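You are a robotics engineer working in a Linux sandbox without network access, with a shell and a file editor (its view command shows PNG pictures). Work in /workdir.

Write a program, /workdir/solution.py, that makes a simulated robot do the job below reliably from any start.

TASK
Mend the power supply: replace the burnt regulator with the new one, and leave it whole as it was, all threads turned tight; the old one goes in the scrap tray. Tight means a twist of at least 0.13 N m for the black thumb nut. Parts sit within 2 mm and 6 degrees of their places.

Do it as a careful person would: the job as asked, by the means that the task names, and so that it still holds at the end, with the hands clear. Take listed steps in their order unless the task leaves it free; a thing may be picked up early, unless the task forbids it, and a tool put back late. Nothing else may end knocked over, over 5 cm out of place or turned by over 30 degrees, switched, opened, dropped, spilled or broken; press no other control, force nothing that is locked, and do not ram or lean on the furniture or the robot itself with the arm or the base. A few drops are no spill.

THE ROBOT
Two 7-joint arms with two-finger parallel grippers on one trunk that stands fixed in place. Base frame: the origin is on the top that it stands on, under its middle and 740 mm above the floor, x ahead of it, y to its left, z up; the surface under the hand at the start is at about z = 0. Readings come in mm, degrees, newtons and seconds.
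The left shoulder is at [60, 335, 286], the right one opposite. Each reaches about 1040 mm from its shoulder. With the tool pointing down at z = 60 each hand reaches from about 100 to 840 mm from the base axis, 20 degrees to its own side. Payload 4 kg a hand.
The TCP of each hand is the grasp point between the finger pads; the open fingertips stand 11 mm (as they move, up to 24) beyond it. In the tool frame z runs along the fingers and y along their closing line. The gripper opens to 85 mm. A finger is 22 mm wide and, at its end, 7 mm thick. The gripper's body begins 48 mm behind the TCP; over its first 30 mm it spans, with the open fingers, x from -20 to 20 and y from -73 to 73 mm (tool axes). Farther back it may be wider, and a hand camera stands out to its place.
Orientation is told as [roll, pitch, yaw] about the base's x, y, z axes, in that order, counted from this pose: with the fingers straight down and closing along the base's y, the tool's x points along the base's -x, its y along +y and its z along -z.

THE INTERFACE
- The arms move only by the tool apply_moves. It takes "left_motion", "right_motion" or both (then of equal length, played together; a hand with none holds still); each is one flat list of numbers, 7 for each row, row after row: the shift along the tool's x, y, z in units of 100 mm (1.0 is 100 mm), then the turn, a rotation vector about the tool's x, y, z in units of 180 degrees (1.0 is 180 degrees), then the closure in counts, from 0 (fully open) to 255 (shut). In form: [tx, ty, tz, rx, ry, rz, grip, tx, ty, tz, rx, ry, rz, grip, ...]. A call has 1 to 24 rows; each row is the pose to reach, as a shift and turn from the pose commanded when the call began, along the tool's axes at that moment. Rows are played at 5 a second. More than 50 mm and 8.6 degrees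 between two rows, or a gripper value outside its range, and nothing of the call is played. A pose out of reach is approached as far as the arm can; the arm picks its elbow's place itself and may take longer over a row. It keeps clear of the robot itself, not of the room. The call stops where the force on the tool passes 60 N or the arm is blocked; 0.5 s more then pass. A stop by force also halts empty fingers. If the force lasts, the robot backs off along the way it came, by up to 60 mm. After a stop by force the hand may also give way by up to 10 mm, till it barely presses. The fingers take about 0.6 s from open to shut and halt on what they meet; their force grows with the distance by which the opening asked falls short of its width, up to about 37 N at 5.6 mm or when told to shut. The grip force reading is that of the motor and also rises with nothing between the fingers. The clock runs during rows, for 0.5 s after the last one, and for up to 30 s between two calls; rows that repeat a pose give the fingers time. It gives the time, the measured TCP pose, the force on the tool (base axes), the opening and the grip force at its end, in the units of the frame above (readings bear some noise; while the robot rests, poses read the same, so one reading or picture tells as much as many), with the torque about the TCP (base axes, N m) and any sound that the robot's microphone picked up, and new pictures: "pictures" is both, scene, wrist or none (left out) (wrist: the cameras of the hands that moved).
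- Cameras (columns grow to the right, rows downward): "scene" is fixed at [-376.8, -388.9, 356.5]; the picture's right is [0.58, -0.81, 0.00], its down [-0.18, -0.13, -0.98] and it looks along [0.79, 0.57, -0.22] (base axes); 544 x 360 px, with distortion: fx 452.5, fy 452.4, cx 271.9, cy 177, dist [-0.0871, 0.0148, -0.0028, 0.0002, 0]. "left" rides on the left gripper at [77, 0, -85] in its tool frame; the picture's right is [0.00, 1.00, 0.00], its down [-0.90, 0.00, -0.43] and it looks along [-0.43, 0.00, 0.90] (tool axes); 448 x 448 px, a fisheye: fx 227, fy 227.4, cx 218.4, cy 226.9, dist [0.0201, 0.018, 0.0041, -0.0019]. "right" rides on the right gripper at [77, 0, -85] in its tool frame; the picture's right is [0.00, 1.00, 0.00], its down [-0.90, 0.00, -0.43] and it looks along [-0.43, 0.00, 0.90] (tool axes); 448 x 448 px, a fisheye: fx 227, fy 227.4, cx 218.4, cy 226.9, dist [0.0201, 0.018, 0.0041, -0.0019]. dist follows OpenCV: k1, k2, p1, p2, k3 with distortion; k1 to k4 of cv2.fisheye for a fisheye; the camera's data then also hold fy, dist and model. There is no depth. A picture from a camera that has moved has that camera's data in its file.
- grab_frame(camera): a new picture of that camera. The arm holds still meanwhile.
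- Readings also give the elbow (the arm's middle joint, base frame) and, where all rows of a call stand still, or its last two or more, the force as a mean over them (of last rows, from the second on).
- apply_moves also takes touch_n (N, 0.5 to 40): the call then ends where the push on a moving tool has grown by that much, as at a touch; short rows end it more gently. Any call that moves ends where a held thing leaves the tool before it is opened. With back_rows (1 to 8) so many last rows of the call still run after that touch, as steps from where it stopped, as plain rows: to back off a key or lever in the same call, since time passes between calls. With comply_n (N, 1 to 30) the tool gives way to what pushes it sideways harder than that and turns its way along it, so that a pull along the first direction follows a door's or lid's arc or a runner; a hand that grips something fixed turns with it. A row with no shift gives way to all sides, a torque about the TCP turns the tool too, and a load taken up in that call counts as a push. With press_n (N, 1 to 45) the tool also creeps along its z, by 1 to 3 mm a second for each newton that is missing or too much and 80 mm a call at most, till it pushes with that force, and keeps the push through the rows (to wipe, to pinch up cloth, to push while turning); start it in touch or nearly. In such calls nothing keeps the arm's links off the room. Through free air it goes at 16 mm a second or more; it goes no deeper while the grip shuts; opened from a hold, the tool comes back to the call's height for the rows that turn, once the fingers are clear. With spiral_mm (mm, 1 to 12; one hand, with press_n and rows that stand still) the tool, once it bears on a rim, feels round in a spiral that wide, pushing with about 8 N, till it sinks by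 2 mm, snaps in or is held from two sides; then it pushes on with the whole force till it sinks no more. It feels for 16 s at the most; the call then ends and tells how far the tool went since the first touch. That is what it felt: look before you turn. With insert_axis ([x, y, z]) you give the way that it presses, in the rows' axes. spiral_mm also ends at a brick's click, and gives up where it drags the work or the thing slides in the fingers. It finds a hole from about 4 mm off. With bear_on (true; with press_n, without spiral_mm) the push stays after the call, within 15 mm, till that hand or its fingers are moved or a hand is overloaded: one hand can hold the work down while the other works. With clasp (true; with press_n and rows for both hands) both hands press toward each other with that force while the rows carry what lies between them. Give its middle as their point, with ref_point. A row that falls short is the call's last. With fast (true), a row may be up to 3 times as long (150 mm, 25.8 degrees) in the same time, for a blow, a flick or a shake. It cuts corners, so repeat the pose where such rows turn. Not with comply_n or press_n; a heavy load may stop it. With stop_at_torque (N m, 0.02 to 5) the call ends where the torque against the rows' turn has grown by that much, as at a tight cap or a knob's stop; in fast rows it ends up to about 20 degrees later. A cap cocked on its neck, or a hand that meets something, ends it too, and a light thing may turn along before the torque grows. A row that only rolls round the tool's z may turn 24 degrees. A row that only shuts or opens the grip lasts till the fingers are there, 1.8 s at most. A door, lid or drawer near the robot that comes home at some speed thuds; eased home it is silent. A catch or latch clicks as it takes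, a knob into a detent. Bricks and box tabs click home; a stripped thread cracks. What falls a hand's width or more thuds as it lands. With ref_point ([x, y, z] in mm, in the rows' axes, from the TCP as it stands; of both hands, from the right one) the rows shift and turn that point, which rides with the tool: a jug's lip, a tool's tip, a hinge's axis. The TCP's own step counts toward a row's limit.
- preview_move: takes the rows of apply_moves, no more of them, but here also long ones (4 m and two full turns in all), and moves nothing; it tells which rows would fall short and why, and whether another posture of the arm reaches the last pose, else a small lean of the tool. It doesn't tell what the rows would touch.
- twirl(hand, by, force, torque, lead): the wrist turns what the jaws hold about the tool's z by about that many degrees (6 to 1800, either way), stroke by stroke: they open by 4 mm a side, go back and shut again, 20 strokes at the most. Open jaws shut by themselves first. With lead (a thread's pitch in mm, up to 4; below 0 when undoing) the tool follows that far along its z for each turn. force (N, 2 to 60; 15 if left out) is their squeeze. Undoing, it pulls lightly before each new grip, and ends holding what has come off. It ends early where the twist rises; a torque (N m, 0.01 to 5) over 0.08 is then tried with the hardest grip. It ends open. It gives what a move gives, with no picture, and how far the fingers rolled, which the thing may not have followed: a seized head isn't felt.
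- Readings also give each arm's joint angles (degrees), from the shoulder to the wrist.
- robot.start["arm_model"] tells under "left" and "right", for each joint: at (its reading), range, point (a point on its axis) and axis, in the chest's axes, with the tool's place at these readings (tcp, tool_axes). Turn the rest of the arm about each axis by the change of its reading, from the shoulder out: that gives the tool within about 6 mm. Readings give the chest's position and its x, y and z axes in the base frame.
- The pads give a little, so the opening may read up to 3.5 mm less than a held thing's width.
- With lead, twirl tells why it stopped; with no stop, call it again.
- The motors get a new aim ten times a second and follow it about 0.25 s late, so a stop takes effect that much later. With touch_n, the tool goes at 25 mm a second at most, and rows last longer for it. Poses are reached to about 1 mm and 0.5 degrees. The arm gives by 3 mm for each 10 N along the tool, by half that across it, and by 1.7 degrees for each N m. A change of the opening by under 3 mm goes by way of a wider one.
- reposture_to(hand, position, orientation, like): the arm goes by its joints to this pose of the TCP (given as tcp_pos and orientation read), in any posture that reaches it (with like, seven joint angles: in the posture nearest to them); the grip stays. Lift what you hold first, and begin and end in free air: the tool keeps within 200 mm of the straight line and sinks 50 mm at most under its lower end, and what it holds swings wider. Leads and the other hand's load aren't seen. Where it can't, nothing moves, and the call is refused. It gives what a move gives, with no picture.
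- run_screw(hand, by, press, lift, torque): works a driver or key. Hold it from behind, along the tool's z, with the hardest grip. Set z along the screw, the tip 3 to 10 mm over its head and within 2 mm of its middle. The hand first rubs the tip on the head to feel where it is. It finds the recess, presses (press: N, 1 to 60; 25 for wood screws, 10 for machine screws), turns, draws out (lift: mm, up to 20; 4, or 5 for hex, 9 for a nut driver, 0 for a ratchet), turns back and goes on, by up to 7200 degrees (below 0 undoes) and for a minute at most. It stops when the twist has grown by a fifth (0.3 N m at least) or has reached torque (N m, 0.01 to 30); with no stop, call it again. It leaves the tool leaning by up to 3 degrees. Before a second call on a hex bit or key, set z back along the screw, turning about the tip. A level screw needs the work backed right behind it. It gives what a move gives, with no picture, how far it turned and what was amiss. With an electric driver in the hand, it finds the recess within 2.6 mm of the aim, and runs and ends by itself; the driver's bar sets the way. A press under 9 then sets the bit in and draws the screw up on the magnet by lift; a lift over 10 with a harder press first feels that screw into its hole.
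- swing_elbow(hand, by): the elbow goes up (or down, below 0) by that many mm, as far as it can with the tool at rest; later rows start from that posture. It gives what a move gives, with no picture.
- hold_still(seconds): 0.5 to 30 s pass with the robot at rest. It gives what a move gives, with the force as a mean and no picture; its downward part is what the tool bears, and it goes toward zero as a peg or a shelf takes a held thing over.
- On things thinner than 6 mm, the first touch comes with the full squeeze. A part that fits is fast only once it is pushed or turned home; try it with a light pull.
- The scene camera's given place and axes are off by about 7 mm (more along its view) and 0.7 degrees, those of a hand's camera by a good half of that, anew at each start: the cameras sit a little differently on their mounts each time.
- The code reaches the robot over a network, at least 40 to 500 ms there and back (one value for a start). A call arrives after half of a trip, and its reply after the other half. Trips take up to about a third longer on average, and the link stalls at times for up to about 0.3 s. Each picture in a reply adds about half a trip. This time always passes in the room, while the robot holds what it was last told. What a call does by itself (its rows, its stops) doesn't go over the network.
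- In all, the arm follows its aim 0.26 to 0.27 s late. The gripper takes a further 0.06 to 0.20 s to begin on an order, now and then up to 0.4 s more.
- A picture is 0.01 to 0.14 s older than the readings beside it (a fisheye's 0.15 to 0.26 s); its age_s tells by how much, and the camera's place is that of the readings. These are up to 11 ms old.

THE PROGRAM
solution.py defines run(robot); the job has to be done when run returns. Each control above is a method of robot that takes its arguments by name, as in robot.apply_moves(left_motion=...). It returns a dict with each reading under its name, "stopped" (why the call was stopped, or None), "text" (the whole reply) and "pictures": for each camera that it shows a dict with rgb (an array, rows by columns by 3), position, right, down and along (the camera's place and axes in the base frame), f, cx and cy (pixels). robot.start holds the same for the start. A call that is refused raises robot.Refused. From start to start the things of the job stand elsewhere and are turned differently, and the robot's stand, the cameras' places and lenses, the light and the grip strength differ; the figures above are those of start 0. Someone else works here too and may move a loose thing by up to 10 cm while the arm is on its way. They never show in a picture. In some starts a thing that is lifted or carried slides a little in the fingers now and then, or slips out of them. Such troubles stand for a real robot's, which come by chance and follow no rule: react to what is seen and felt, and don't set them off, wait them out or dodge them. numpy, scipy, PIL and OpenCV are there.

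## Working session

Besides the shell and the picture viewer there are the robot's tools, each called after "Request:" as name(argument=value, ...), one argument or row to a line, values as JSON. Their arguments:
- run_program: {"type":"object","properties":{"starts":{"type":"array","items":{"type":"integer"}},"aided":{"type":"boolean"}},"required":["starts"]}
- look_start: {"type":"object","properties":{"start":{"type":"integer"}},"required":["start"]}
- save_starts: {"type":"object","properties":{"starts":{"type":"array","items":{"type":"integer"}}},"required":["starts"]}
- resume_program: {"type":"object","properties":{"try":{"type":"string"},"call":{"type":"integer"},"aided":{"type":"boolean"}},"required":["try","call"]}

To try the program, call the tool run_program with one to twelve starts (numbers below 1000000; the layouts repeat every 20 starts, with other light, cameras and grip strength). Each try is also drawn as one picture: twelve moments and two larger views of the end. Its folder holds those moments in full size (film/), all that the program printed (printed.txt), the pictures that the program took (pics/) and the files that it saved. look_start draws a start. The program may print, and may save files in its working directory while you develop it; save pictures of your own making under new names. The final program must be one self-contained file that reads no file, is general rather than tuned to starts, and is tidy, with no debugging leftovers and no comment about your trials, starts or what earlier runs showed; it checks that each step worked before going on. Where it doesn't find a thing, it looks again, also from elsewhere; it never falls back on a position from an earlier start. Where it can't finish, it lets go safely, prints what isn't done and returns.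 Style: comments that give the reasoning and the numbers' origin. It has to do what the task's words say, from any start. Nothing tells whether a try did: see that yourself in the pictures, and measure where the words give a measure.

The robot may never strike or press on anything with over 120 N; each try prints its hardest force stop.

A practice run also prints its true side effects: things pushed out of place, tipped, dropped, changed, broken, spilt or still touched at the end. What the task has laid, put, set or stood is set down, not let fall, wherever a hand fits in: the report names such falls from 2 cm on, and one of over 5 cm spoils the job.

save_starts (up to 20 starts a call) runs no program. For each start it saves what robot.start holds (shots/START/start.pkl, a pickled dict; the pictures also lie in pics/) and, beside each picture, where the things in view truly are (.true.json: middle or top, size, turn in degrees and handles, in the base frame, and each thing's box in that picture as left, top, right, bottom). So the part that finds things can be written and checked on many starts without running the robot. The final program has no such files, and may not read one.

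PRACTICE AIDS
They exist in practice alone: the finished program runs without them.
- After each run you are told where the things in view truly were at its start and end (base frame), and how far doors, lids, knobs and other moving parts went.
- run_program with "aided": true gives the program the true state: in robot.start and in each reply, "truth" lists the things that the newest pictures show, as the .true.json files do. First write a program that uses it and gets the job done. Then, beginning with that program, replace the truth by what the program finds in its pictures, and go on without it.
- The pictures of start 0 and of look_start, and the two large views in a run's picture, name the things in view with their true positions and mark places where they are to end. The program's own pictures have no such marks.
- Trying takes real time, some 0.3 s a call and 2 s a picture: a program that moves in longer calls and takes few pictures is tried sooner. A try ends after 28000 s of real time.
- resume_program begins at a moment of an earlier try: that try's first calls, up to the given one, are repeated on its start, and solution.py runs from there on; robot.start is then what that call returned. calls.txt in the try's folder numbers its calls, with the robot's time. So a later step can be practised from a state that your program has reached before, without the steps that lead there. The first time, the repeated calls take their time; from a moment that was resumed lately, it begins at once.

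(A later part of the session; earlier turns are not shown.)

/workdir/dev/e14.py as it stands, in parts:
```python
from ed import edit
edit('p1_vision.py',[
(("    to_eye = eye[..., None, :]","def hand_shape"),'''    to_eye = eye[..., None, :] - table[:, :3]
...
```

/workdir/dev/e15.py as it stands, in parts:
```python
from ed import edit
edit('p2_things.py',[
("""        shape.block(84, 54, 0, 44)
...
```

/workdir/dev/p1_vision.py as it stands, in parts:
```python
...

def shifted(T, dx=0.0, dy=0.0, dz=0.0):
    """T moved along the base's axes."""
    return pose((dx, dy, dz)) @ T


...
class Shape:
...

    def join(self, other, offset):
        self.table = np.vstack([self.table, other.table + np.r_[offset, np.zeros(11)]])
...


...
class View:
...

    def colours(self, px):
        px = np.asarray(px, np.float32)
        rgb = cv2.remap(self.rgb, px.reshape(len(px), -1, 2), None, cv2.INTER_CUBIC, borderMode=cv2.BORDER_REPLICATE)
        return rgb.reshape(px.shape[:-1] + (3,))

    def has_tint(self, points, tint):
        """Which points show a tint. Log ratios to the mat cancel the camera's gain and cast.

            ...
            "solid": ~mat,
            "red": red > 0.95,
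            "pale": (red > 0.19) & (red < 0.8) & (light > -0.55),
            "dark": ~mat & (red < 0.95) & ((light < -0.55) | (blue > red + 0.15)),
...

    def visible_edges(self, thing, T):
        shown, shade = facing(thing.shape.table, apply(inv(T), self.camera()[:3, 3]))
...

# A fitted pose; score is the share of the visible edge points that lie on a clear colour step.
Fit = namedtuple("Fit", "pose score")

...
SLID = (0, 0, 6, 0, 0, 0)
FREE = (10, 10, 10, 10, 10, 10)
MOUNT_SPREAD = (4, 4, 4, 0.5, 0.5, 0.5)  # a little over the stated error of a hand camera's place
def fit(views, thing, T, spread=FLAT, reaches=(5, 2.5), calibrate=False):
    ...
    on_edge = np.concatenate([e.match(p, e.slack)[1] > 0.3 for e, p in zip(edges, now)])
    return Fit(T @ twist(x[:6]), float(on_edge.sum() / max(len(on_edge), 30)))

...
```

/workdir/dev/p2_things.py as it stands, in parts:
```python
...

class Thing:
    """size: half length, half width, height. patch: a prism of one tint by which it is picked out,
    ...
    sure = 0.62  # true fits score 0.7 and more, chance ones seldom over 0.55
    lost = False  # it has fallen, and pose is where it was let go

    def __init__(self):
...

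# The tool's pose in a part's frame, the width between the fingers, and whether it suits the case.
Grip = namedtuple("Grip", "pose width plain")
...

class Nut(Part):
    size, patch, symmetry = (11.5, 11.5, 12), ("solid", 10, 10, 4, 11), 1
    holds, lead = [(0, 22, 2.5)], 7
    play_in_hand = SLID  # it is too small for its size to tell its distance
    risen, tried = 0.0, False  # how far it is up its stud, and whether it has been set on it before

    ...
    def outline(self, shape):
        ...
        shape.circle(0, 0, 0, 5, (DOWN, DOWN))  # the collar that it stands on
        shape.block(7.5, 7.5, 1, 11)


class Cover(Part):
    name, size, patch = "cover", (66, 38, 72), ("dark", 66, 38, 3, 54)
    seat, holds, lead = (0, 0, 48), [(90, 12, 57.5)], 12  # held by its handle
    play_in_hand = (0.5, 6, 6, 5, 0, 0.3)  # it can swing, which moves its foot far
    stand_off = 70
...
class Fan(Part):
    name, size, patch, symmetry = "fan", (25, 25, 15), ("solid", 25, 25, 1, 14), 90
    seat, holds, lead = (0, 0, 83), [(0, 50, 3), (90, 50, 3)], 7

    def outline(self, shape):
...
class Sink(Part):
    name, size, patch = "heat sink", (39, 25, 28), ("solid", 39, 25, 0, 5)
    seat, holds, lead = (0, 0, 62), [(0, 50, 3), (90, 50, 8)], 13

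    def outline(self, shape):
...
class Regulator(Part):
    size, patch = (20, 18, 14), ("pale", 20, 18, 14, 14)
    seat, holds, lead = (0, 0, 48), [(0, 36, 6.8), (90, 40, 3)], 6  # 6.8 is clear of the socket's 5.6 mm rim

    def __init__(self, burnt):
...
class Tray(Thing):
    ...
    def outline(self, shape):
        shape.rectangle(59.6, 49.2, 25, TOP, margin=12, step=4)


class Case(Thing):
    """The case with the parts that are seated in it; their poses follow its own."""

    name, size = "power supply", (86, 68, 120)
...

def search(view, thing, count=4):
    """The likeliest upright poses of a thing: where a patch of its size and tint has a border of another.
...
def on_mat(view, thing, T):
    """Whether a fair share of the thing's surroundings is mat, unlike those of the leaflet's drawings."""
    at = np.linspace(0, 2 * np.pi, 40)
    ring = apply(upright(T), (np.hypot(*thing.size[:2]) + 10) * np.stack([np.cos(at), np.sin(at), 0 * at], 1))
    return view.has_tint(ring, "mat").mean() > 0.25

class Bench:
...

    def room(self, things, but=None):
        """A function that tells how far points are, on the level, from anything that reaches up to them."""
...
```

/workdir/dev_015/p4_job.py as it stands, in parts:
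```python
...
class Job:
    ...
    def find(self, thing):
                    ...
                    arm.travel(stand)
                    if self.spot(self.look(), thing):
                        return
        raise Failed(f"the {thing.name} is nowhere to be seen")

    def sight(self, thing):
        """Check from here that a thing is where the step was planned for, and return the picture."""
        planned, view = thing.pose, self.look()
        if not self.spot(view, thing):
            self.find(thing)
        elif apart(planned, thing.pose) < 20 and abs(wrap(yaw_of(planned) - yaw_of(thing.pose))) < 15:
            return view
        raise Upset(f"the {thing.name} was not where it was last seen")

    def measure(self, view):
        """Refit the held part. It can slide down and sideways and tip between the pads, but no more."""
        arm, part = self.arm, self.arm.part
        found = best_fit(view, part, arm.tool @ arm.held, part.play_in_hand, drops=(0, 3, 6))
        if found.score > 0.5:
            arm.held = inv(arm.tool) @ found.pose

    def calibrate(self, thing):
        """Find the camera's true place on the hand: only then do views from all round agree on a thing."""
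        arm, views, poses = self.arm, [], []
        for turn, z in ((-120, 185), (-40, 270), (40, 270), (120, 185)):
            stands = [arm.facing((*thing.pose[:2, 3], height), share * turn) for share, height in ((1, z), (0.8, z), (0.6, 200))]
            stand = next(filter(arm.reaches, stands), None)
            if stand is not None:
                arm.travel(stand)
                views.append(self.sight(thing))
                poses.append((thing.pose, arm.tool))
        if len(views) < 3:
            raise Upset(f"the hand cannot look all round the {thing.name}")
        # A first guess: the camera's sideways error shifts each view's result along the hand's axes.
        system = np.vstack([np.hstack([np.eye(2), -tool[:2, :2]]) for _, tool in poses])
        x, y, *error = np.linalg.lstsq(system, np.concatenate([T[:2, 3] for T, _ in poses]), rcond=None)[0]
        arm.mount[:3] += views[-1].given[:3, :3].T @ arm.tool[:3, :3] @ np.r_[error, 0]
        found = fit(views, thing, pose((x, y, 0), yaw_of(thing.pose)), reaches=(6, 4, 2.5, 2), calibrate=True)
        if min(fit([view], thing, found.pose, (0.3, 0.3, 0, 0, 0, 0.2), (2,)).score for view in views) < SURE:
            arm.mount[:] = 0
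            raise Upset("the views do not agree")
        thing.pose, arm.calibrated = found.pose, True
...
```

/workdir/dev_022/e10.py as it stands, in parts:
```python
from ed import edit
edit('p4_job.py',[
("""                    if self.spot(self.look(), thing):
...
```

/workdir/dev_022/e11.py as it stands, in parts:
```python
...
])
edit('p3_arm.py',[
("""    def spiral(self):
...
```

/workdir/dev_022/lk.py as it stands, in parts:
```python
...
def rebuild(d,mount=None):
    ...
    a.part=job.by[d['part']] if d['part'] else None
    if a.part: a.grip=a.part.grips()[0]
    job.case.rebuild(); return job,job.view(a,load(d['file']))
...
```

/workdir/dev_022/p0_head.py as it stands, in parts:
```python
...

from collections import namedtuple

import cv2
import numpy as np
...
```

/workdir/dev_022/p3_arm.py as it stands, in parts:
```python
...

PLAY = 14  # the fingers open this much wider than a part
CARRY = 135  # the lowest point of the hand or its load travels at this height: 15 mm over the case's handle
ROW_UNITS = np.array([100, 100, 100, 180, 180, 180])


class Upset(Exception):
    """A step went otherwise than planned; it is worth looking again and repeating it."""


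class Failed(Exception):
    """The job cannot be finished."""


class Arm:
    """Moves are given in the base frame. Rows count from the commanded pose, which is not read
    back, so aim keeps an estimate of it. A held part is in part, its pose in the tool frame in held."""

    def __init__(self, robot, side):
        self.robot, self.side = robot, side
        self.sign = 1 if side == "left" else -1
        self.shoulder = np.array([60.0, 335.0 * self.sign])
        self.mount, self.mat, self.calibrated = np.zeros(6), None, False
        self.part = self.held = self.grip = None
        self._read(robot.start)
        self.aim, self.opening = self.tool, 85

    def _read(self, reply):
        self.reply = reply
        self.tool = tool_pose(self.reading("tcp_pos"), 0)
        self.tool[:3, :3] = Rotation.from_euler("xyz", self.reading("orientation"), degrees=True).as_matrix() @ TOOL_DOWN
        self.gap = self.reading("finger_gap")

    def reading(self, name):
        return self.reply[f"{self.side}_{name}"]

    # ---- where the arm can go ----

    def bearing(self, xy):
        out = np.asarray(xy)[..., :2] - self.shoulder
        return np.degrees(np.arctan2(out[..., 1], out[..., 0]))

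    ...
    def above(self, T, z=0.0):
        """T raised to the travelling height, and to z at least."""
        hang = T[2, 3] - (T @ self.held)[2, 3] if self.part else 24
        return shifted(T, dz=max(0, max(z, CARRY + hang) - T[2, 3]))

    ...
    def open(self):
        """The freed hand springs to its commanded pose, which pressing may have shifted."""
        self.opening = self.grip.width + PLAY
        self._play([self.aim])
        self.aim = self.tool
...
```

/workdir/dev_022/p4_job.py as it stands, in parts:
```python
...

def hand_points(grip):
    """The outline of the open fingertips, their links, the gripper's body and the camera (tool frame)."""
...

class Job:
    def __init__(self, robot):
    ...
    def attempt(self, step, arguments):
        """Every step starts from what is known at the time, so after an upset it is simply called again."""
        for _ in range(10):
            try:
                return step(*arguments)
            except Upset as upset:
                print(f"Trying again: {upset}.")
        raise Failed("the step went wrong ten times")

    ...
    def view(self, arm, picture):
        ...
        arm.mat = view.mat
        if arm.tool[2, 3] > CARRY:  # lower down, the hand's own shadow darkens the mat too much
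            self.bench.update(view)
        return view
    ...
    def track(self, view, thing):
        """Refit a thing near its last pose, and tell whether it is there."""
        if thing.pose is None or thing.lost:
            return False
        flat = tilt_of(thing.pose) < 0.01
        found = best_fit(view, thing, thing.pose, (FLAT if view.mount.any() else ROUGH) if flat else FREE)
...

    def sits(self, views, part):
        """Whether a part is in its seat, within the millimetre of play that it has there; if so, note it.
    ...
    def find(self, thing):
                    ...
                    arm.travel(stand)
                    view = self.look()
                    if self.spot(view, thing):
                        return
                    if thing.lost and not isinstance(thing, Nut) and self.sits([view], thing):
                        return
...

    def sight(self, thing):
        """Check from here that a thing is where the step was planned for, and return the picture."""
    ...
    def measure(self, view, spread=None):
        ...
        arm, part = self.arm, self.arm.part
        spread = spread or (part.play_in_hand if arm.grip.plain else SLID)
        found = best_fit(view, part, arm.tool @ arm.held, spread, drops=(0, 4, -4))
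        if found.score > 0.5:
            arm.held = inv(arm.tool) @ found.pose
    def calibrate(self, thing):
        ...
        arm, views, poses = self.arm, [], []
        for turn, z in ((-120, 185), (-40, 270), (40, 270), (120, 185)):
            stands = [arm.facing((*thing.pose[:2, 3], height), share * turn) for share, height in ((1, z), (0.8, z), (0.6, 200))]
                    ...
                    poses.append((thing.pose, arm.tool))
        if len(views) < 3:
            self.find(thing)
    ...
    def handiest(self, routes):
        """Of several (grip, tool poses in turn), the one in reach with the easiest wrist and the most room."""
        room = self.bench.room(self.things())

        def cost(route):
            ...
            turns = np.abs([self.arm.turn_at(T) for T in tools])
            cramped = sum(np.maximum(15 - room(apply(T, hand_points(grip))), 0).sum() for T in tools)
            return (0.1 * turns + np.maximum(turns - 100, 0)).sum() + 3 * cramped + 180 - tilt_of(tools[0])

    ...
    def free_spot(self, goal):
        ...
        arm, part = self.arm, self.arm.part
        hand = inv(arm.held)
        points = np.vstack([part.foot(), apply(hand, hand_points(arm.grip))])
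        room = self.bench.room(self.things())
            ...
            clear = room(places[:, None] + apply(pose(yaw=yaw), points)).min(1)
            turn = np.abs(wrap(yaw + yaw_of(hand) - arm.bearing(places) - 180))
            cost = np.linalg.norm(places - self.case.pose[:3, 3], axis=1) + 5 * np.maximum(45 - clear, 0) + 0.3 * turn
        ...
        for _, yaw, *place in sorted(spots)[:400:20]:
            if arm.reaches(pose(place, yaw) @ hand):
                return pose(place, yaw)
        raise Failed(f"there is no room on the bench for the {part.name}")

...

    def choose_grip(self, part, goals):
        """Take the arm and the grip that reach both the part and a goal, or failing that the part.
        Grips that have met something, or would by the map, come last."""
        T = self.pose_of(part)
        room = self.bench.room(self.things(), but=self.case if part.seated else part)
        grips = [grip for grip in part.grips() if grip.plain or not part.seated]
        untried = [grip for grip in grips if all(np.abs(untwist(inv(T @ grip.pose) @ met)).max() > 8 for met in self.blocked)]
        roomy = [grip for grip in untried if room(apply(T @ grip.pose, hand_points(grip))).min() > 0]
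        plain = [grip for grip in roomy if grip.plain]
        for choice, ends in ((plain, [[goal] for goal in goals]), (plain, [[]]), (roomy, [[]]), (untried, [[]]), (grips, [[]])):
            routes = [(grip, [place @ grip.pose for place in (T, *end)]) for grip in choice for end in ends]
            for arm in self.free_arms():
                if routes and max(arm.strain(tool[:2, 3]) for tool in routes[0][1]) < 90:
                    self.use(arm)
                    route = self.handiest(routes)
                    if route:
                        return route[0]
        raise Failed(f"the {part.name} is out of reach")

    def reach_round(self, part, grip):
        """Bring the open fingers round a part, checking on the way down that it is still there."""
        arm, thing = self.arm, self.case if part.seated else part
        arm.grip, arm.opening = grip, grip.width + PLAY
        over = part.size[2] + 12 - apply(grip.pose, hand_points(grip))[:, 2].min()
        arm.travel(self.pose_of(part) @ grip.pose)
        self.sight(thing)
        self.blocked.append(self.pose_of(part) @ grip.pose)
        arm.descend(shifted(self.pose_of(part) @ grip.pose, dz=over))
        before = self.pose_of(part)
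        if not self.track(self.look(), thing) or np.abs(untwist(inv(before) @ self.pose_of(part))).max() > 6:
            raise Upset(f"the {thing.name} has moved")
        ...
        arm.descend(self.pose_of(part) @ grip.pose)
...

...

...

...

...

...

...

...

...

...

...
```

View /workdir/pics/a.png

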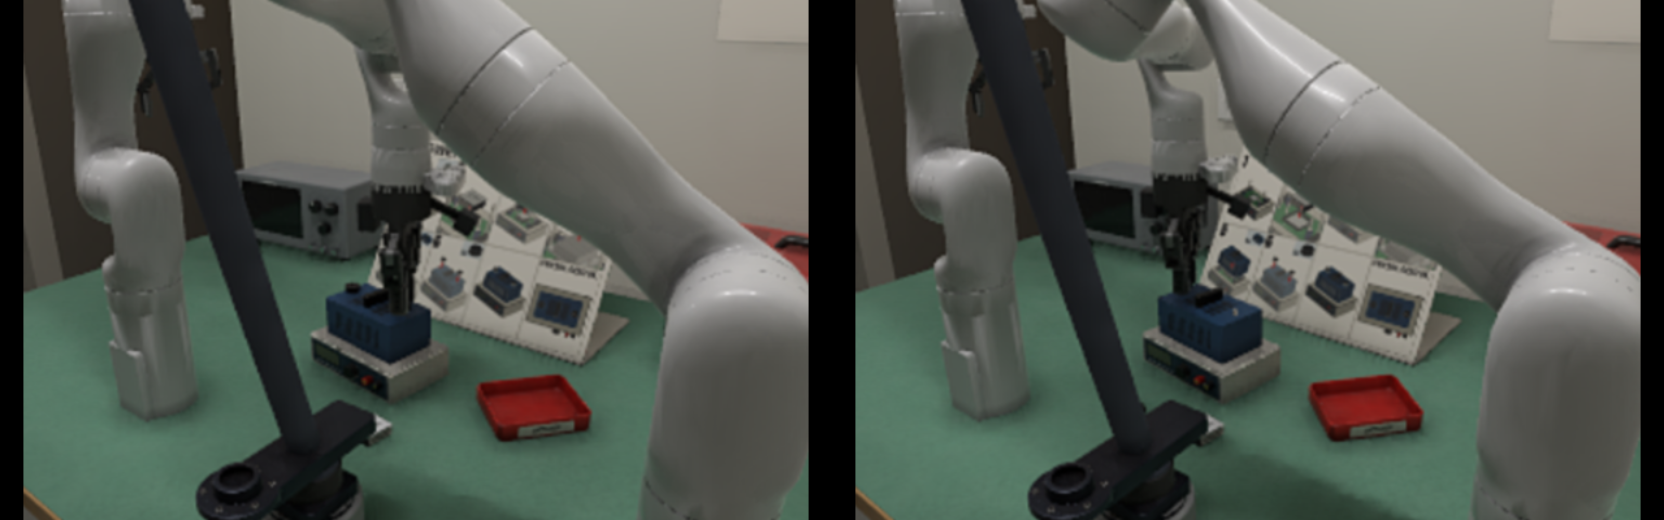

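```bash
cd /workdir/dev; cat > e16.py <<'EOF'
from ed import edit
edit('p1_vision.py',[
('''def shifted(T, dx=0.0, dy=0.0, dz=0.0):
    """T moved along the base's axes."""
    return pose((dx, dy, dz)) @ T
''','''def pitched(angle):
    return twist((0, 0, 0, 0, angle, 0))


def raised(T, dz):
    return pose((0, 0, dz)) @ T
'''),
('''            "red": red > 0.95,
''','''            "green": red < 0.15,
            "red": red > 0.95,
'''),
('''    def visible_edges(self''','''    def edge_distances(self):
        """For each of eight directions, how far each pixel is from a colour step that way (of a tenth or more)."""
        smooth = cv2.GaussianBlur(np.log(self.rgb + 25), None, 0.7)
        dx, dy = (np.int16(500 * cv2.Sobel(smooth, -1, *order)) for order in ((1, 0), (0, 1)))
        edge = cv2.Canny(dx, dy, 100, 200, L2gradient=True) > 0
        doubled = np.angle(((dx + 1j * dy) ** 2).sum(2), deg=True)  # so that opposite steps count as alike
        return np.stack([ndimage.distance_transform_edt(~edge | (np.abs(wrap(doubled - way)) > 45))
                         for way in range(0, 360, 45)])

    def visible_edges(self'''),
('''# A fitted pose; score is the share of the visible edge points that lie on a clear colour step.
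Fit = namedtuple("Fit", "pose score")''','''# A fitted pose, the share of the visible edge points that lie on a clear colour step, and their number.
Fit = namedtuple("Fit", "pose score count")'''),
("max(len(on_edge), 30)))","max(len(on_edge), 30)), len(on_edge))"),
("FREE = (10, 10, 10, 10, 10, 10)","FREE = (3, 3, 3, 10, 10, 10)"),
])
edit('p2_things.py',[
('''    lost = False  # it has fallen, and pose is where it was let go
''','''    lost = False  # it has fallen or lies askew; pose is where it was last known to be
'''),
(("# The tool's pose in a part's frame","class Nut"),'''PLAY = 14  # the fingers open this much wider than a part

# Two faces that the fingers can close on: the turn of their line from the part's y, their distance,
# their half length and z range, and whether the part can stand on edge with that line level.
Hold = namedtuple("Hold", "yaw width half low high stands", defaults=[True])

# The tool's pose in a part's frame and the width between the fingers. A plain grip suits the case.
# rest is how the part can be set down with it: upright, on edge, or still upside down.
Grip = namedtuple("Grip", "pose width plain rest", defaults=[True, np.eye(4)])

# The hand can lean so far with its camera down and up before it touches the bench: a quarter turn.
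LEANS = (-30, 60)


def hand_points(grip):
    """The hand's underside (tool frame), with the fingers anywhere between open and on the part."""
    near, far, tip = grip.width / 2 + 1.5, min(grip.width + PLAY, 85) / 2 + 8, tip_reach(grip.width)
    slabs = [(-11, 11, near, far, tip), (-11, 11, near, far, tip - 15), (-14, 14, far, far + 22, -15),
             (-20, 20, 0, 73, -48), (60, 100, 0, 25, -70)]  # fingers, their links, the body, the camera
    if not grip.plain:
        slabs += [(-48, 48, 0, 48, z) for z in range(-110, -340, -45)]  # the wrist
    return np.array([(x, side * y, z) for x0, x1, y0, y1, z in slabs
                     for x in np.linspace(x0, x1, 5) for y in np.linspace(y0, y1, 3) for side in (-1, 1)])


class Part(Thing):
    """seat: its place in the case. lead: how far above the seat it meets its guides. tips: the
    height of the fingertips in a plain grip. badge: the radius and tint of a ring that only its top shows."""

    play_in_hand = (6, 0.5, 6, 0, 0, 0.3)  # the pads hold its y, and one picture tells a small tilt poorly
    seated = False
    stand_off = 0  # held, it hides what lies below it from the camera unless the hand stands so far back
    tint, badge = "solid", None

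    def body(self):
        """Points all through the box that it fills."""
        return np.mgrid[-1:1:9j, -1:1:5j, 0:1:3j].reshape(3, -1).T * self.size

    def turns(self):
        return range(0, 360, 180 if self.symmetry >= 90 else 45)

    def plain_grips(self):
        """Only the first hold, from straight above, leaves the hand room in the case."""
        yaw, width = self.holds[0][:2]
        return [Grip(tool_pose((0, 0, self.tips + tip_reach(width)), yaw + turn), width) for turn in self.turns()]

    def other_grips(self, quarters):
        """Grips that get it away from a neighbour or right it. It can be set down with them so many
        quarter turns from upright. For each side that the hand can come from, the firmest are first."""
        for hold, turn, lean in product(self.holds, self.turns(), (0, 30, *LEANS)):
            middle = pose((0, 0, (hold.low + hold.high) / 2), hold.yaw + turn)
            rest = middle @ pitched(-90 * quarters) @ inv(middle)
            rest = raised(rest, -apply(rest, self.body())[:, 2].min())
            way = pitched(90 * quarters + lean)
            # A big face is taken 12 mm within the side or corner that is nearest to the hand.
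            aim = np.clip(2 * way[:3, 2], -1, 1) * np.maximum([hold.half - 12, 0, (hold.high - hold.low) / 2 - 12], 0)
            tools = [middle @ pose(aim) @ way @ tool_pose((aside, 0, tip_reach(hold.width) - depth), 0)
                     for depth in (8, 5, 2, -1, -4) for aside in (0, -7, 7)]
            if hold.stands or quarters % 2 == 0:
                grips = [Grip(tool, hold.width, False, rest) for tool in tools]
                yield (grip for grip in grips if not self.shape.holds(apply(grip.pose, hand_points(grip))))

    def right_way(self, views, T):
        """T, or T turned over if the badge says so: the outline alone fits either way up."""
        if not self.badge:
            return T
        radius, tint = self.badge
        votes = 0
        for view in views:
            eye = apply(inv(T), view.camera()[:3, 3])
            up = eye[2] / np.linalg.norm(eye)
            ring = apply(T, np.c_[radius * RING, np.full(len(RING), self.size[2] * (up > 0))])
            votes += up * (view.sees(ring) * (view.has_tint(ring, tint) - 0.5)).sum()
        return T if votes >= 0 else T @ pose((0, 0, self.size[2])) @ pitched(180)


'''),
("    holds, lead = [(0, 22, 2.5)], 7\n",'    lead, tips, holds, tint = 7, 2.5, [Hold(0, 22, 0, 5, 12)], "dark"\n'),
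("    risen, tried = 0.0, False  # how far it is up its stud, and whether it has been set on it before",
 "    risen, tries = 0.0, 0  # how far it is up its stud, and how often it has been set on it"),
("        shape.block(7.5, 7.5, 1, 11)\n","        shape.block(7.5, 7.5, 1, 11)\n"),
("    seat, holds, lead = (0, 0, 48), [(90, 12, 57.5)], 12  # held by its handle\n",
 '    seat, lead, tips, tint = (0, 0, 48), 12, 57.5, "dark"\n    holds = [Hold(90, 12, 22, 57, 72), Hold(0, 76, 66, 0, 55)]  # its handle, its long walls\n'),
("    seat, holds, lead = (0, 0, 83), [(0, 50, 3), (90, 50, 3)], 7\n",
 '    seat, lead, tips, badge = (0, 0, 83), 7, 3, (6.5, "green")\n    holds = [Hold(0, 50, 25, 0, 15), Hold(90, 50, 25, 0, 15)]\n'),
("    seat, holds, lead = (0, 0, 62), [(0, 50, 3), (90, 50, 8)], 13\n",
 '    seat, lead, tips = (0, 0, 62), 13, 3\n    holds = [Hold(0, 50, 25, 0, 20, stands=False), Hold(90, 50, 25, 8, 20), Hold(90, 78, 25, 0, 5)]\n'),
("    seat, holds, lead = (0, 0, 48), [(0, 36, 6.8), (90, 40, 3)], 6  # 6.8 is clear of the socket's 5.6 mm rim\n",
 '    seat, lead, tips, badge = (0, 0, 48), 6, 6.8, (15, "pale")  # the tips clear the socket\'s 5.6 mm rim\n    holds = [Hold(0, 36, 20, 0, 14), Hold(90, 40, 18, 0, 14)]\n'),
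('''        shape.rectangle(59.6, 49.2, 25, TOP, margin=12, step=4)
''','''        shape.rectangle(59.6, 49.2, 25, TOP, margin=12, step=4)
        shape.block(58, 48, 0, self.floor - 0.5)
        for side in (-1, 1):
            shape.block(1, 48, 0, 23, x=57 * side)
            shape.block(58, 1, 0, 23, y=47 * side)
'''),
('''def search(view, thing, count=4):''','''def cell_of(points):
    """The index of the cell under each point."""
    return tuple(np.clip(np.round((points[..., i] - CORNER[i]) / CELL).astype(int), 0, CELLS.shape[i] - 1) for i in (0, 1))


def heights(things):
    """How high the things stand over each cell. Their blocks are a little smaller than they are."""
    height = np.zeros(CELLS.shape[:2])
    for thing in things:
        local = apply(inv(thing.pose), cells_at(0))[..., :2]
        for low, high in thing.shape.blocks:
            inside = np.all((local > low[:2] - 2) & (local < high[:2] + 2), -1)
            height = np.maximum(height, inside * (thing.pose[2, 3] + high[2] + 0.5))
    return height


def search(view, thing, count=4):'''),
(("    at = np.linspace(0, 2 * np.pi, 40)\n    ring","    return view.has_tint(ring"),'''    ring = apply(upright(T), np.c_[(np.hypot(*thing.size[:2]) + 10) * RING, np.zeros(len(RING))])
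'''),
(("    def room(self, things",None),'''    def footprints(self, things):
        """The height of each thing's box, and what else is not bare, beyond their blur and shadows."""
        height, unknown = np.zeros(self.bare.shape), ~self.bare
        for thing in things:
            out = (np.abs(apply(inv(upright(thing.pose)), cells_at(0))[..., :2]) - thing.size[:2]).max(-1)
            height = np.maximum(height, thing.size[2] * (out < 0))
            unknown &= out > 15 + 0.3 * thing.size[2]
        return height, ndimage.binary_opening(unknown, iterations=2, border_value=1)

    def room(self, things):
        """A function that tells how far points are, on the level, from anything that reaches up to them."""
        height, unknown = self.footprints(things)
        levels = np.array([0, 32, 80, 125])  # above the bench, the low parts, the cover and the case
        distance = np.stack([CELL * ndimage.distance_transform_edt(~unknown & (height <= level)) for level in levels])
        return lambda points: distance[(np.maximum(np.searchsorted(levels, points[..., 2]) - 1, 0), *cell_of(points))]


class Hunt:
    """The search for a fallen part, which may lie any way up, on the mat or on another thing.

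    Many poses are drawn where the pictures show the part's tint. Each is laid on what is under it and
    climbs toward the pictures' edges, first blurred and then sharp, while the worse ones are dropped.
    The poses are kept as rotations and middles.
    """

    # For each stage: the blur in mm, the poses kept, their steps, and how much they have to differ.
    STAGES = [(5, 3000, 15, 0.5), (3.5, 1000, 25, 0.7), (2.2, 300, 40, 1), (1.2, 100, 40, 1.5)]

    def __init__(self, views, part, things, bench):
        self.views, self.part, self.random = views, part, np.random.default_rng(0)
        self.middle, self.radius = np.array([0, 0, part.size[2] / 2]), np.hypot(*part.size[:2])
        self.table = np.float32(self.random.permutation(part.shape.table)[:120] - np.r_[self.middle, np.zeros(11)])
        height = heights(things)
        # The part's edges cannot be in a thing, and something within 12 mm of them has to bear it.
        self.floor, self.support = ndimage.minimum_filter(height, 2), ndimage.maximum_filter(height, 9)
        self.cells = CELLS[ndimage.binary_dilation(~bench.footprints(things)[1], iterations=8)]

    def settle(self, turns, middles):
        points = self.table[:, :3] @ np.float32(turns).transpose(0, 2, 1)
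        under = cell_of(points + np.float32(middles[:, None]))
        low, high = ((height[under] - points[..., 2]).max(1) for height in (self.floor, self.support))
        return np.c_[middles[:, :2], np.clip(middles[:, 2], low - 1, high + 1)]

    def draw(self, count):
        """Most of the poses are near where the part fell, and with one of its six sides down."""
        places = np.c_[np.repeat(self.cells, 8, 0), np.zeros(8 * len(self.cells))]
        places[:, 2] = self.random.uniform(self.floor[cell_of(places)], self.support[cell_of(places)] + self.radius)
        seen = np.array([view.sees(places) for view in self.views])
        shown = (seen & [view.has_tint(places, self.part.tint) for view in self.views]).sum(0)
        likely = (shown >= np.maximum(0.7 * seen.sum(0), 2)) + 1e-9
        likely /= 50 ** 2 + ((places[:, :2] - self.part.pose[:2, 3]) ** 2).sum(1)
        middles = self.random.choice(places, count, p=likely / likely.sum()) + self.random.uniform(-1.5, 1.5, (count, 3))
        middles[::2, 2] = 0  # these settle as low as they can
        sides = np.array([(0, 0, 0)] * 4 + [(180, 0, 0)] * 2 + [(90, 0, 0), (-90, 0, 0), (0, 90, 0), (0, -90, 0)])
        turns = Rotation.identity(count)
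        for turn in (self.random.choice(sides, count), self.random.uniform(0, 360, (count, 1)) * UP,
                     self.random.normal(size=(count, 3)) * self.random.choice([2, 10, 30], (count, 1))):
            turns = Rotation.from_rotvec(turn, degrees=True) * turns
        return turns.as_matrix(), middles

    def merit(self, turns, middles, gains):
        total = np.zeros(len(middles))
        for view, gain in zip(self.views, gains):
            to_camera = inv(view.camera())
            R, origin = np.float32(to_camera[:3, :3] @ turns), np.float32(apply(to_camera, middles))
            shown, _ = facing(self.table, -np.einsum("nji,nj->ni", R, origin))
            which, point = np.nonzero(shown)
            at, along = ((R @ self.table[:, i:i + 3].T)[which, :, point] for i in (0, 3))
            px, ahead = view.pixels(at + origin[which]), view.pixels(at + origin[which] + along)
            way = np.round(np.arctan2(*((ahead - px) * (1, -1)).T) * 8 / np.pi).astype(int) % 8
            column, row = np.clip(np.round(px).astype(int), 0, np.array(gain.shape[:0:-1]) - 1).T
            merit = np.bincount(which, gain[way, row, column], len(middles)) - 8 * ~view.has_tint(middles, self.part.tint)
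            total += merit * view.sees(middles + self.middle)
        return total

    def candidates(self, count=24):
        def rated(turns, middles):
            batches = [slice(first, first + 1000) for first in range(0, len(turns), 1000)]
            middles = np.vstack([self.settle(turns[some], middles[some]) for some in batches])
            return turns, middles, np.concatenate([self.merit(turns[some], middles[some], gains) for some in batches])

        def best(keep, grain):
            order = np.argsort(-merits)
            kinds = np.round(np.c_[8 * middles / self.radius, 4 * turns[:, :, 2]][order] / grain)
            kept = order[np.sort(np.unique(kinds, axis=0, return_index=True)[1])[:keep]]
            return turns[kept], middles[kept], merits[kept]

        distances = [view.edge_distances() for view in self.views]
        turns, middles = self.draw(100000)
        for blur, keep, steps, grain in self.STAGES:
            blur, gains = max(blur * min(self.radius / 35, 1), 1.2), []
            for view, distance in zip(self.views, distances):
                width = blur * view.focal[0] / (view.camera()[2, 3] - 30)
                near = np.exp(-0.5 * (distance / width) ** 2)
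                # An edge counts for less in clutter, and a point with none counts against the pose.
                gains.append(near - 0.8 * ndimage.gaussian_filter(near, (0, 8 + 2 * width, 8 + 2 * width)) - 0.15)
            turns, middles, merits = rated(turns, middles)
            turns, middles, merits = best(keep, grain)
            for _ in range(steps):
                step = blur * self.random.normal(size=(len(turns), 6)) * self.random.uniform(0.2, 1, (len(turns), 1))
                tried = rated(Rotation.from_rotvec(step[:, 3:] / self.radius).as_matrix() @ turns, middles + step[:, :3])
                better = tried[2] > merits
                turns[better], middles[better], merits[better] = (values[better] for values in tried)
        for turn, middle, _ in zip(*best(count, 3)):
            yield np.vstack([np.c_[turn, middle - turn @ self.middle], (0, 0, 0, 1)])

    def result(self):
        """The best of the candidates after a fine fit, if it still lies on something, or else None."""
        def lies(found):
            middle = apply(found.pose, [self.middle])
            return abs(self.settle(found.pose[None, :3, :3], middle) - middle).max() < 2

        starts = (self.part.right_way(self.views, T) for T in self.candidates())
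        fits = filter(lies, (fit(self.views, self.part, T, FREE, reaches=(3, 2.5)) for T in starts))
        return max(fits, key=lambda found: (found.score - 0.45) * found.count, default=None)  # 0.45 is chance
'''),
("class Thing:",'''RING = np.array([pose(yaw=yaw)[:2, 0] for yaw in range(0, 360, 10)])


class Thing:'''),
])
edit('p1_vision.py',[
('''    def join(self, other''','''    def holds(self, points):
        """Whether any of the points is in a block, or within a millimetre of one."""
        return any(np.all((points > low - 1) & (points < high + 1), -1).any() for low, high in self.blocks)

    def join(self, other'''),
(("    def colours(self, px)","    def has_tint"),'''    def colours(self, px):
        flat = np.float32(px).reshape(-1, 1, 2)
        rgb = [cv2.remap(self.rgb, some, None, cv2.INTER_CUBIC, borderMode=cv2.BORDER_REPLICATE)
               for some in np.array_split(flat, len(flat) // 30000 + 1)]  # remap's own limit
        return np.concatenate(rgb).reshape(px.shape[:-1] + (3,))

'''),
])
edit('p0_head.py',[("from collections import namedtuple\n","from collections import namedtuple\nfrom itertools import product\n")])
import re
for f in ('p3_arm.py','p4_job.py'):
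    s=open(f).read(); s=s.replace('shifted(','raised(').replace(', dz=',', '); open(f,'w').write(s)
edit('p3_arm.py',[
("PLAY = 14  # the fingers open this much wider than a part\n",""),
("        hang = T[2, 3] - (T @ self.held)[2, 3] if self.part else 24\n",
 "        hang = T[2, 3] - apply(T @ self.held, self.part.body())[:, 2].min() if self.part else 24\n"),
("        self.opening = self.grip.width + PLAY\n","        self.opening = min(self.grip.width + PLAY, 85)\n"),
])
edit('p4_job.py',[
(("def hand_points(grip):","class Job"),""),
('''        for _ in range(10):
            try:
                return step(*arguments)''','''        for _ in range(15):
            try:
                self.recover()
                return step(*arguments)'''),
("wrong ten times","wrong fifteen times"),
('''        if arm.tool[2, 3] > CARRY:  # lower down, the hand's own shadow darkens the mat too much
''','''        # Lower down, the hand's own shadow darkens the mat too much; a fallen part is no lasting obstacle.
        if arm.tool[2, 3] > CARRY and not any(part.lost for part in self.parts):
'''),
(("        if thing.pose is None or thing.lost:\n            return False\n        flat","    def sits"),'''        if thing.pose is None:
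            return False
        found = best_fit(view, thing, thing.pose, FLAT if view.mount.any() else ROUGH)
        unmoved = apart(found.pose, thing.pose) < 2  # a fit that confirms the last one needs less proof
        T = thing.recognise(view, found.pose) if found.score > thing.sure - 0.15 * unmoved else None
        if T is not None:
            thing.pose = upright(T, thing.pose[2, 3])
        return T is not None

    def spot(self, view, thing):
        """Find an upright thing in the picture, where it was or else anywhere; tell whether it was found."""
        if self.track(view, thing):
            return True
        spread = FLAT if view.mount.any() else ROUGH
        taken = heights(other for other in self.things() if other is not thing)
        for guess in search(view, thing):
            starts = [fit([view], thing, guess @ pose(yaw=yaw), spread, reaches=(8, 4)).pose for yaw in (0, 90)]
            found = max((best_fit(view, thing, start, spread) for start in starts), key=lambda found: found.score)
            T = thing.recognise(view, found.pose) if found.score > thing.sure else None
            if T is not None and on_mat(view, thing, T) and not taken[cell_of(T[:3, 3])]:
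                thing.pose = upright(T)
                return True
        return False

'''),
(("                    view = self.look()\n                    if self.spot(view, thing):\n                        return\n                    if thing.lost","    def sight"),'''                    if self.spot(self.look(), thing):
                        return
        if isinstance(thing, Part) and thing.pose is not None:
            thing.lost = True
            raise Upset(f"the {thing.name} no longer stands upright")
        raise Failed(f"the {thing.name} is nowhere to be seen")

    def circle(self, T, low=185):
        """Views of a place from all round, two low and two high."""
        arm = self.arm
        for turn, z in ((-120, low), (-40, 270), (40, 270), (120, low)):
            ways = ((1, z), (0.8, z), (0.6, low + 15))
            stand = next(filter(arm.reaches, (arm.facing((*T[:2, 3], z), share * turn) for share, z in ways)), None)
            if stand is not None:
                arm.travel(stand)
                yield self.look()

    def locate(self, part):
        """Find how a fallen part lies. Only pictures from all round and close by can be trusted with that."""
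        places = [part.pose] + [pose((x, y, 0)) for x, y in ((300, 0), (380, 280), (380, -280), (150, 0))]
        for _ in range(8):
            place = places.pop(0)
            if self.arm.strain(place[:2, 3]) > 60:
                self.use(min(self.arms, key=lambda arm: arm.strain(place[:2, 3])))
            self.arm.opening = 85
            if not self.arm.calibrated:
                self.calibrate(self.case)
            views = list(self.circle(place, low=150 + max(part.size[2], 35)))  # it may lie high on the case
            found = Hunt(views, part, self.things(), self.bench).result() if len(views) > 1 else None
            if found and apart(found.pose, place) > 70:
                places.insert(0, found.pose)
            elif found and found.score > 0.55:
                return self.note(views, part, found.pose)
            elif not places:
                break
        raise Failed(f"the {part.name} is nowhere to be seen")

    def note(self, views, part, T):
        """Take note of a fallen part's pose. It stays lost unless it is in its seat or upright on the mat."""
        if tilt_of(T) < 20:
            clearest = max(views, key=lambda view: len(view.visible_edges(part, T)))
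            known = part.recognise(clearest, T)
            T = T if known is None else known
            miss = untwist(inv(self.case.seat_of(part)) @ T)
            if np.abs(miss).max() < 4 and not isinstance(part, Nut) and self.sits(views, part):
                return
            standing = fit(views, part, upright(T))
            if T[2, 3] < 2.5 and standing.score > fit(views, part, T, FREE).score - 0.1:
                T, part.lost = standing.pose, False
        if isinstance(part, Nut) and 20 < tilt_of(T) < 160:
            T = T @ pose(yaw=np.degrees(np.arctan2(T[2, 1], T[2, 0])))  # spun so that its y is level
        part.pose = T

'''),
(("        for turn, z in ((-120, 185)","        if len(views) < 3"),'''        for view in self.circle(thing.pose):
            if self.spot(view, thing):
                views.append(view)
                poses.append((thing.pose, arm.tool))
'''),
("cramped = sum(np.maximum(15 - room(apply(T, hand_points(grip))), 0).sum() for T in tools)",
 "cramped = sum(np.maximum(15 - room(apply(T, hand_points(grip))), 0).mean() for T in tools)"),
("+ 3 * cramped +","+ 40 * cramped +"),
(("        hand = inv(arm.held)\n","        room = self.bench.room(self.things())\n        places"),'''        rest = arm.grip.rest
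        hands = [rest @ inv(arm.held)]
        if tilt_of(rest) > 0:  # to be righted, it will be gripped again from either side
            tip = pose((0, 0, tip_reach(arm.grip.width)))
            hands += [pose((hands[0] @ tip)[:3, 3], yaw_of(hands[0])) @ pitched(lean) @ tool_pose((0, 0, 0), 0) @ inv(tip)
                      for lean in LEANS]
        points = np.vstack([apply(rest, part.body())] + [apply(hand, hand_points(arm.grip)) for hand in hands])
'''),
("yaw + yaw_of(hand) - arm","yaw + yaw_of(hands[0]) - arm"),
('''            if arm.reaches(pose(place, yaw) @ hand):
                return pose(place, yaw)
''','''            if all(arm.reaches(pose(place, yaw) @ hand) for hand in hands):
                return pose(place, yaw) @ rest
'''),
(("    def choose_grip(self","    def take_hold"),'''    def choose_grip(self, part, goals):
        """Take the arm and the grip that reach both the part and a goal, or failing that the part. Grips
        that leave it nearer to upright come first; those that have met something, or might, come last."""
        T = self.pose_of(part)
        known = heights(thing for thing in self.things() if thing is not part)
        unknown = self.bench.footprints({*self.things(), part} if part.lost else self.things())[1]

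        def is_clear(grip, height):
            tool = T @ grip.pose
            points = apply(tool, hand_points(grip))
            leans = -0.6 < tool[2, 0] < 0.9 and abs(tool[2, 1]) < 0.6 and tool[2, 2] < -0.4
            untried = all(np.abs(untwist(inv(tool) @ met)).max() > 8 for met in self.blocked)
            return part.seated or leans and untried and np.all(points[:, 2] > height[cell_of(points)] + 1)

        def choices(height):
            plain = [grip for grip in part.plain_grips() if is_clear(grip, height)]
            yield [(grip, [T @ grip.pose, goal @ grip.pose]) for grip in plain for goal in goals]
            yield [(grip, [T @ grip.pose]) for grip in plain]
            for group in () if part.seated else ((0,), (1, -1), (2,)):
                sides = [grips for quarters in group for grips in part.other_grips(quarters)]
                firmest = [next((grip for grip in grips if is_clear(grip, height)), None) for grips in sides]
                yield [(grip, [T @ grip.pose]) for grip in firmest if grip]

        for height in (np.where(unknown, np.inf, known), known):
            for routes in filter(None, choices(height)):
                for arm in self.free_arms():
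                    if max(arm.strain(tool[:2, 3]) for tool in routes[0][1]) < 90:
                        self.use(arm)
                        route = self.handiest(routes)
                        if route:
                            return route[0]
        if self.blocked:
            self.blocked.clear()
            raise Upset(f"every grip on the {part.name} has been tried")
        raise Failed(f"the {part.name} is out of reach")

    def reach_round(self, part, grip):
        """Bring the open fingers round a part, checking on the way down that it is still there.
        One that lies askew has just been seen from all round, which a single picture cannot better."""
        arm, thing = self.arm, self.case if part.seated else part
        arm.grip, arm.opening = grip, min(grip.width + PLAY, 85)

        def goal():
            return self.pose_of(part) @ grip.pose

        def over():
            """12 mm over the part's top, from where the fingers slide down along its faces."""
            up = UP - goal()[2, 1] * goal()[:3, 1]
            sunk = apply(self.pose_of(part), part.body())[:, 2].max() - apply(goal(), hand_points(grip))[:, 2].min()
            return pose((sunk + 12) * up / up[2]) @ goal()

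        arm.travel(over())
        if not part.lost:
            self.sight(thing)
        self.blocked.append(goal())
        arm.descend(over())
        before = goal()
        if not part.lost and not (self.track(self.look(), thing) and np.abs(untwist(inv(before) @ goal())).max() < 6):
            self.blocked.pop()
            raise Upset(f"the {thing.name} has moved")
        arm.align(over(), tolerance=min(1.5, (arm.opening - grip.width) / 10))
        arm.descend(goal())
        self.blocked.pop()

'''),
("part.pose, part.seated = None, False\n","part.pose, part.seated, part.lost = None, False, False\n"),
('''        if part.lost:
            self.find(part)
        grip = self.choose_grip''','''        grip = self.choose_grip'''),
("self.calibrate(self.case if part.seated else part)","self.calibrate(self.case if part.seated or part.lost else part)"),
('''        self.release(upright(arm.tool @ arm.held, goal[2, 3]))
        self.sight(part)
''','''        if not arm.grip.plain:
            part.lost = True
            self.release(arm.tool @ arm.held)
            raise Upset(f"the {part.name} needs another look")
        self.release(upright(arm.tool @ arm.held, goal[2, 3]))
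        self.sight(part)
'''),
("            self.measure(self.look())\n            if self.bench.room(self.things())(apply(spot, arm.part.foot())).min() >= 9:",
 "            self.measure(self.look())\n            if self.bench.room(self.things())(apply(spot, arm.part.body())).min() >= 9:"),
('''        spread = spread or (part.play_in_hand if arm.grip.plain else SLID)
        found = best_fit(view, part, arm.tool @ arm.held, spread, drops=(0, 4, -4))
        if found.score > 0.5:''','''        found = best_fit(view, part, arm.tool @ arm.held, spread or part.play_in_hand, drops=(0, 4, -4))
        if found.score > 0.5 and arm.grip.plain:'''),
("nut.grips()[0]","nut.plain_grips()[0]"),
("nut.risen), 22, True)","nut.risen), nut.holds[0].width)"),
('''        if nut.tried:
            arm.press(feel_round=True)
        nut.tried = True
''','''        if nut.tries:
            arm.press(feel_round=True)
        nut.tries += 1
'''),
('''            raise Upset("the thread did not catch")
''','''            if nut.tries % 3 == 0:  # it may be upside down, or sit crooked in the fingers
                self.set_aside()
                nut.lost = True
            raise Upset("the thread did not catch")
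'''),
(("    def survey(self):","    def aim_over_seat"),'''    def survey(self):
        def seen_at_start(thing):
            return any(self.spot(self.view(arm, self.robot.start["pictures"][arm.side]), thing) for arm in self.arms)

        def effort(arm):
            """Most of the work is at the case, so that counts most."""
            return sum((3 if thing is self.case else 1) * arm.strain(thing.pose[:2, 3]) for thing in self.things())

        if self.arm is None:
            if seen_at_start(self.case):
                seen_at_start(self.new)
                seen_at_start(self.tray)
            self.use(min(self.arms, key=effort))
        if self.case.pose is None:
            self.find(self.case)
        self.use(min(self.arms, key=effort))
        views = self.calibrate(self.case)
        self.case.find_front(views)
        for thing in (self.new, self.tray):
            if not any(self.spot(view, thing) for view in views):
                self.find(thing)

    def recover(self):
        """Find what has fallen, and if it lies askew, take it to a free spot and turn it toward upright."""
        for part in self.parts:
            if part.lost:
                self.locate(part)
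            if part.lost:
                self.pick(part)
                self.set_aside()

    def take_off(self, part):
        if part.seated and isinstance(part, Nut):
            self.unscrew(part)
        elif part.seated:
            self.pick(part)
        if self.arm.part:
            self.set_aside()

    def scrap(self):
        part, tray = self.burnt, self.tray
        if part.pose is None or np.any(np.abs(apply(inv(tray.pose), part.pose[:3, 3])[:2]) > (45, 35)):
            goal = self.bring(part, [tray.pose @ pose((0, 0, tray.floor), yaw) for yaw in range(0, 360, 45)])
            self.measure(self.sight(tray))
            self.set_down(pose((*tray.pose[:2, 3], tray.floor), yaw_of(goal)))

'''),
('''    def install(self, part):
        if part.lost:
            self.find(part)
''','''    def install(self, part):
'''),
])
edit('lk.py',[("a.part.grips()[0]","(getattr(a.part,'plain_grips',None) or a.part.grips)()[0]")])
EOF
python3 e16.py && ./build.sh "" && cat > rum2.py <<'EOF'
from fall import *
from t10 import show
import time
def bench_before(run,n):
    b=Bench()
    for k,d in looks(run).items():
        if k<n and d['tool'][2,3]>135 and (k<30 or k%3==0): b.update(rebuild(d)[1])
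    return b
if __name__=='__main__':
    A=landings(os.environ.get('PAT','017_*')); ims=[]
    for i in map(int,sys.argv[1:]):
        a=A[i]; jv=[rebuild(d) for d in a['ds']]; job=jv[-1][0]; views=[v for _,v in jv]; part=job.by[a['name']]; job.bench=bench_before(a['run'],a['ds'][0]['n']); t0=time.time()
        f=Hunt(views,part,job.things(),job.bench).result(); t1=time.time()-t0
        if f is None: print(i,a['name'],'NONE'); continue
        e=np.linalg.norm(apply(f.pose,(0,0,part.size[2]/2))-a['true']['centre']); ims+=[show(v,[(part,f.pose)],out=160) for v in views]; ims+=[0*ims[0]]*(-len(ims)%3)
        job.note(views,part,f.pose)
        print(i,a['name'],a['true']['centre'][2],a['true']['tilt'],f'{t1:.0f}s {f.score:.2f} n{f.count} e{e:.0f} t{tilt_of(f.pose):.0f}','seated' if part.seated else 'askew' if part.lost else 'standing',flush=True)
    tile(ims,9,os.environ.get('OUT','/workdir/pics/a.png'))
EOF
export OMP_NUM_THREADS=1; (OUT=/workdir/pics/b.png python3 rum2.py 0 1 2 17 18 19 26 27 31 32 6 21 16 5 9 > /tmp/r1.txt 2>&1 &) ; python3 rum2.py 4 14 20 7 11 30 23 25 12 3 10 24 29 22 13; sleep 10; cat /tmp/r1.txt
```

```text
1801 ../solution.py
4 cover 36.0 164 52s 0.86 n401 e1 t163 askew
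14 cover 36.0 180 54s 0.83 n357 e2 t179 askew
20 cover 58.0 138 46s 0.61 n393 e2 t140 askew
7 heat sink 70.0 21 54s 0.95 n446 e1 t21 askew
11 heat sink 46.0 54 52s 0.59 n414 e1 t53 askew
30 heat sink 88.0 0 50s 0.79 n420 e1 t1 askew
23 heat sink 14.0 169 54s 0.97 n262 e3 t166 askew
25 burnt regulator 60.0 0 58s 0.96 n235 e2 t1 askew
Still running in the background as job /tmp/bash_jobs.1000/0f2558a85843 (pid 5688).
```

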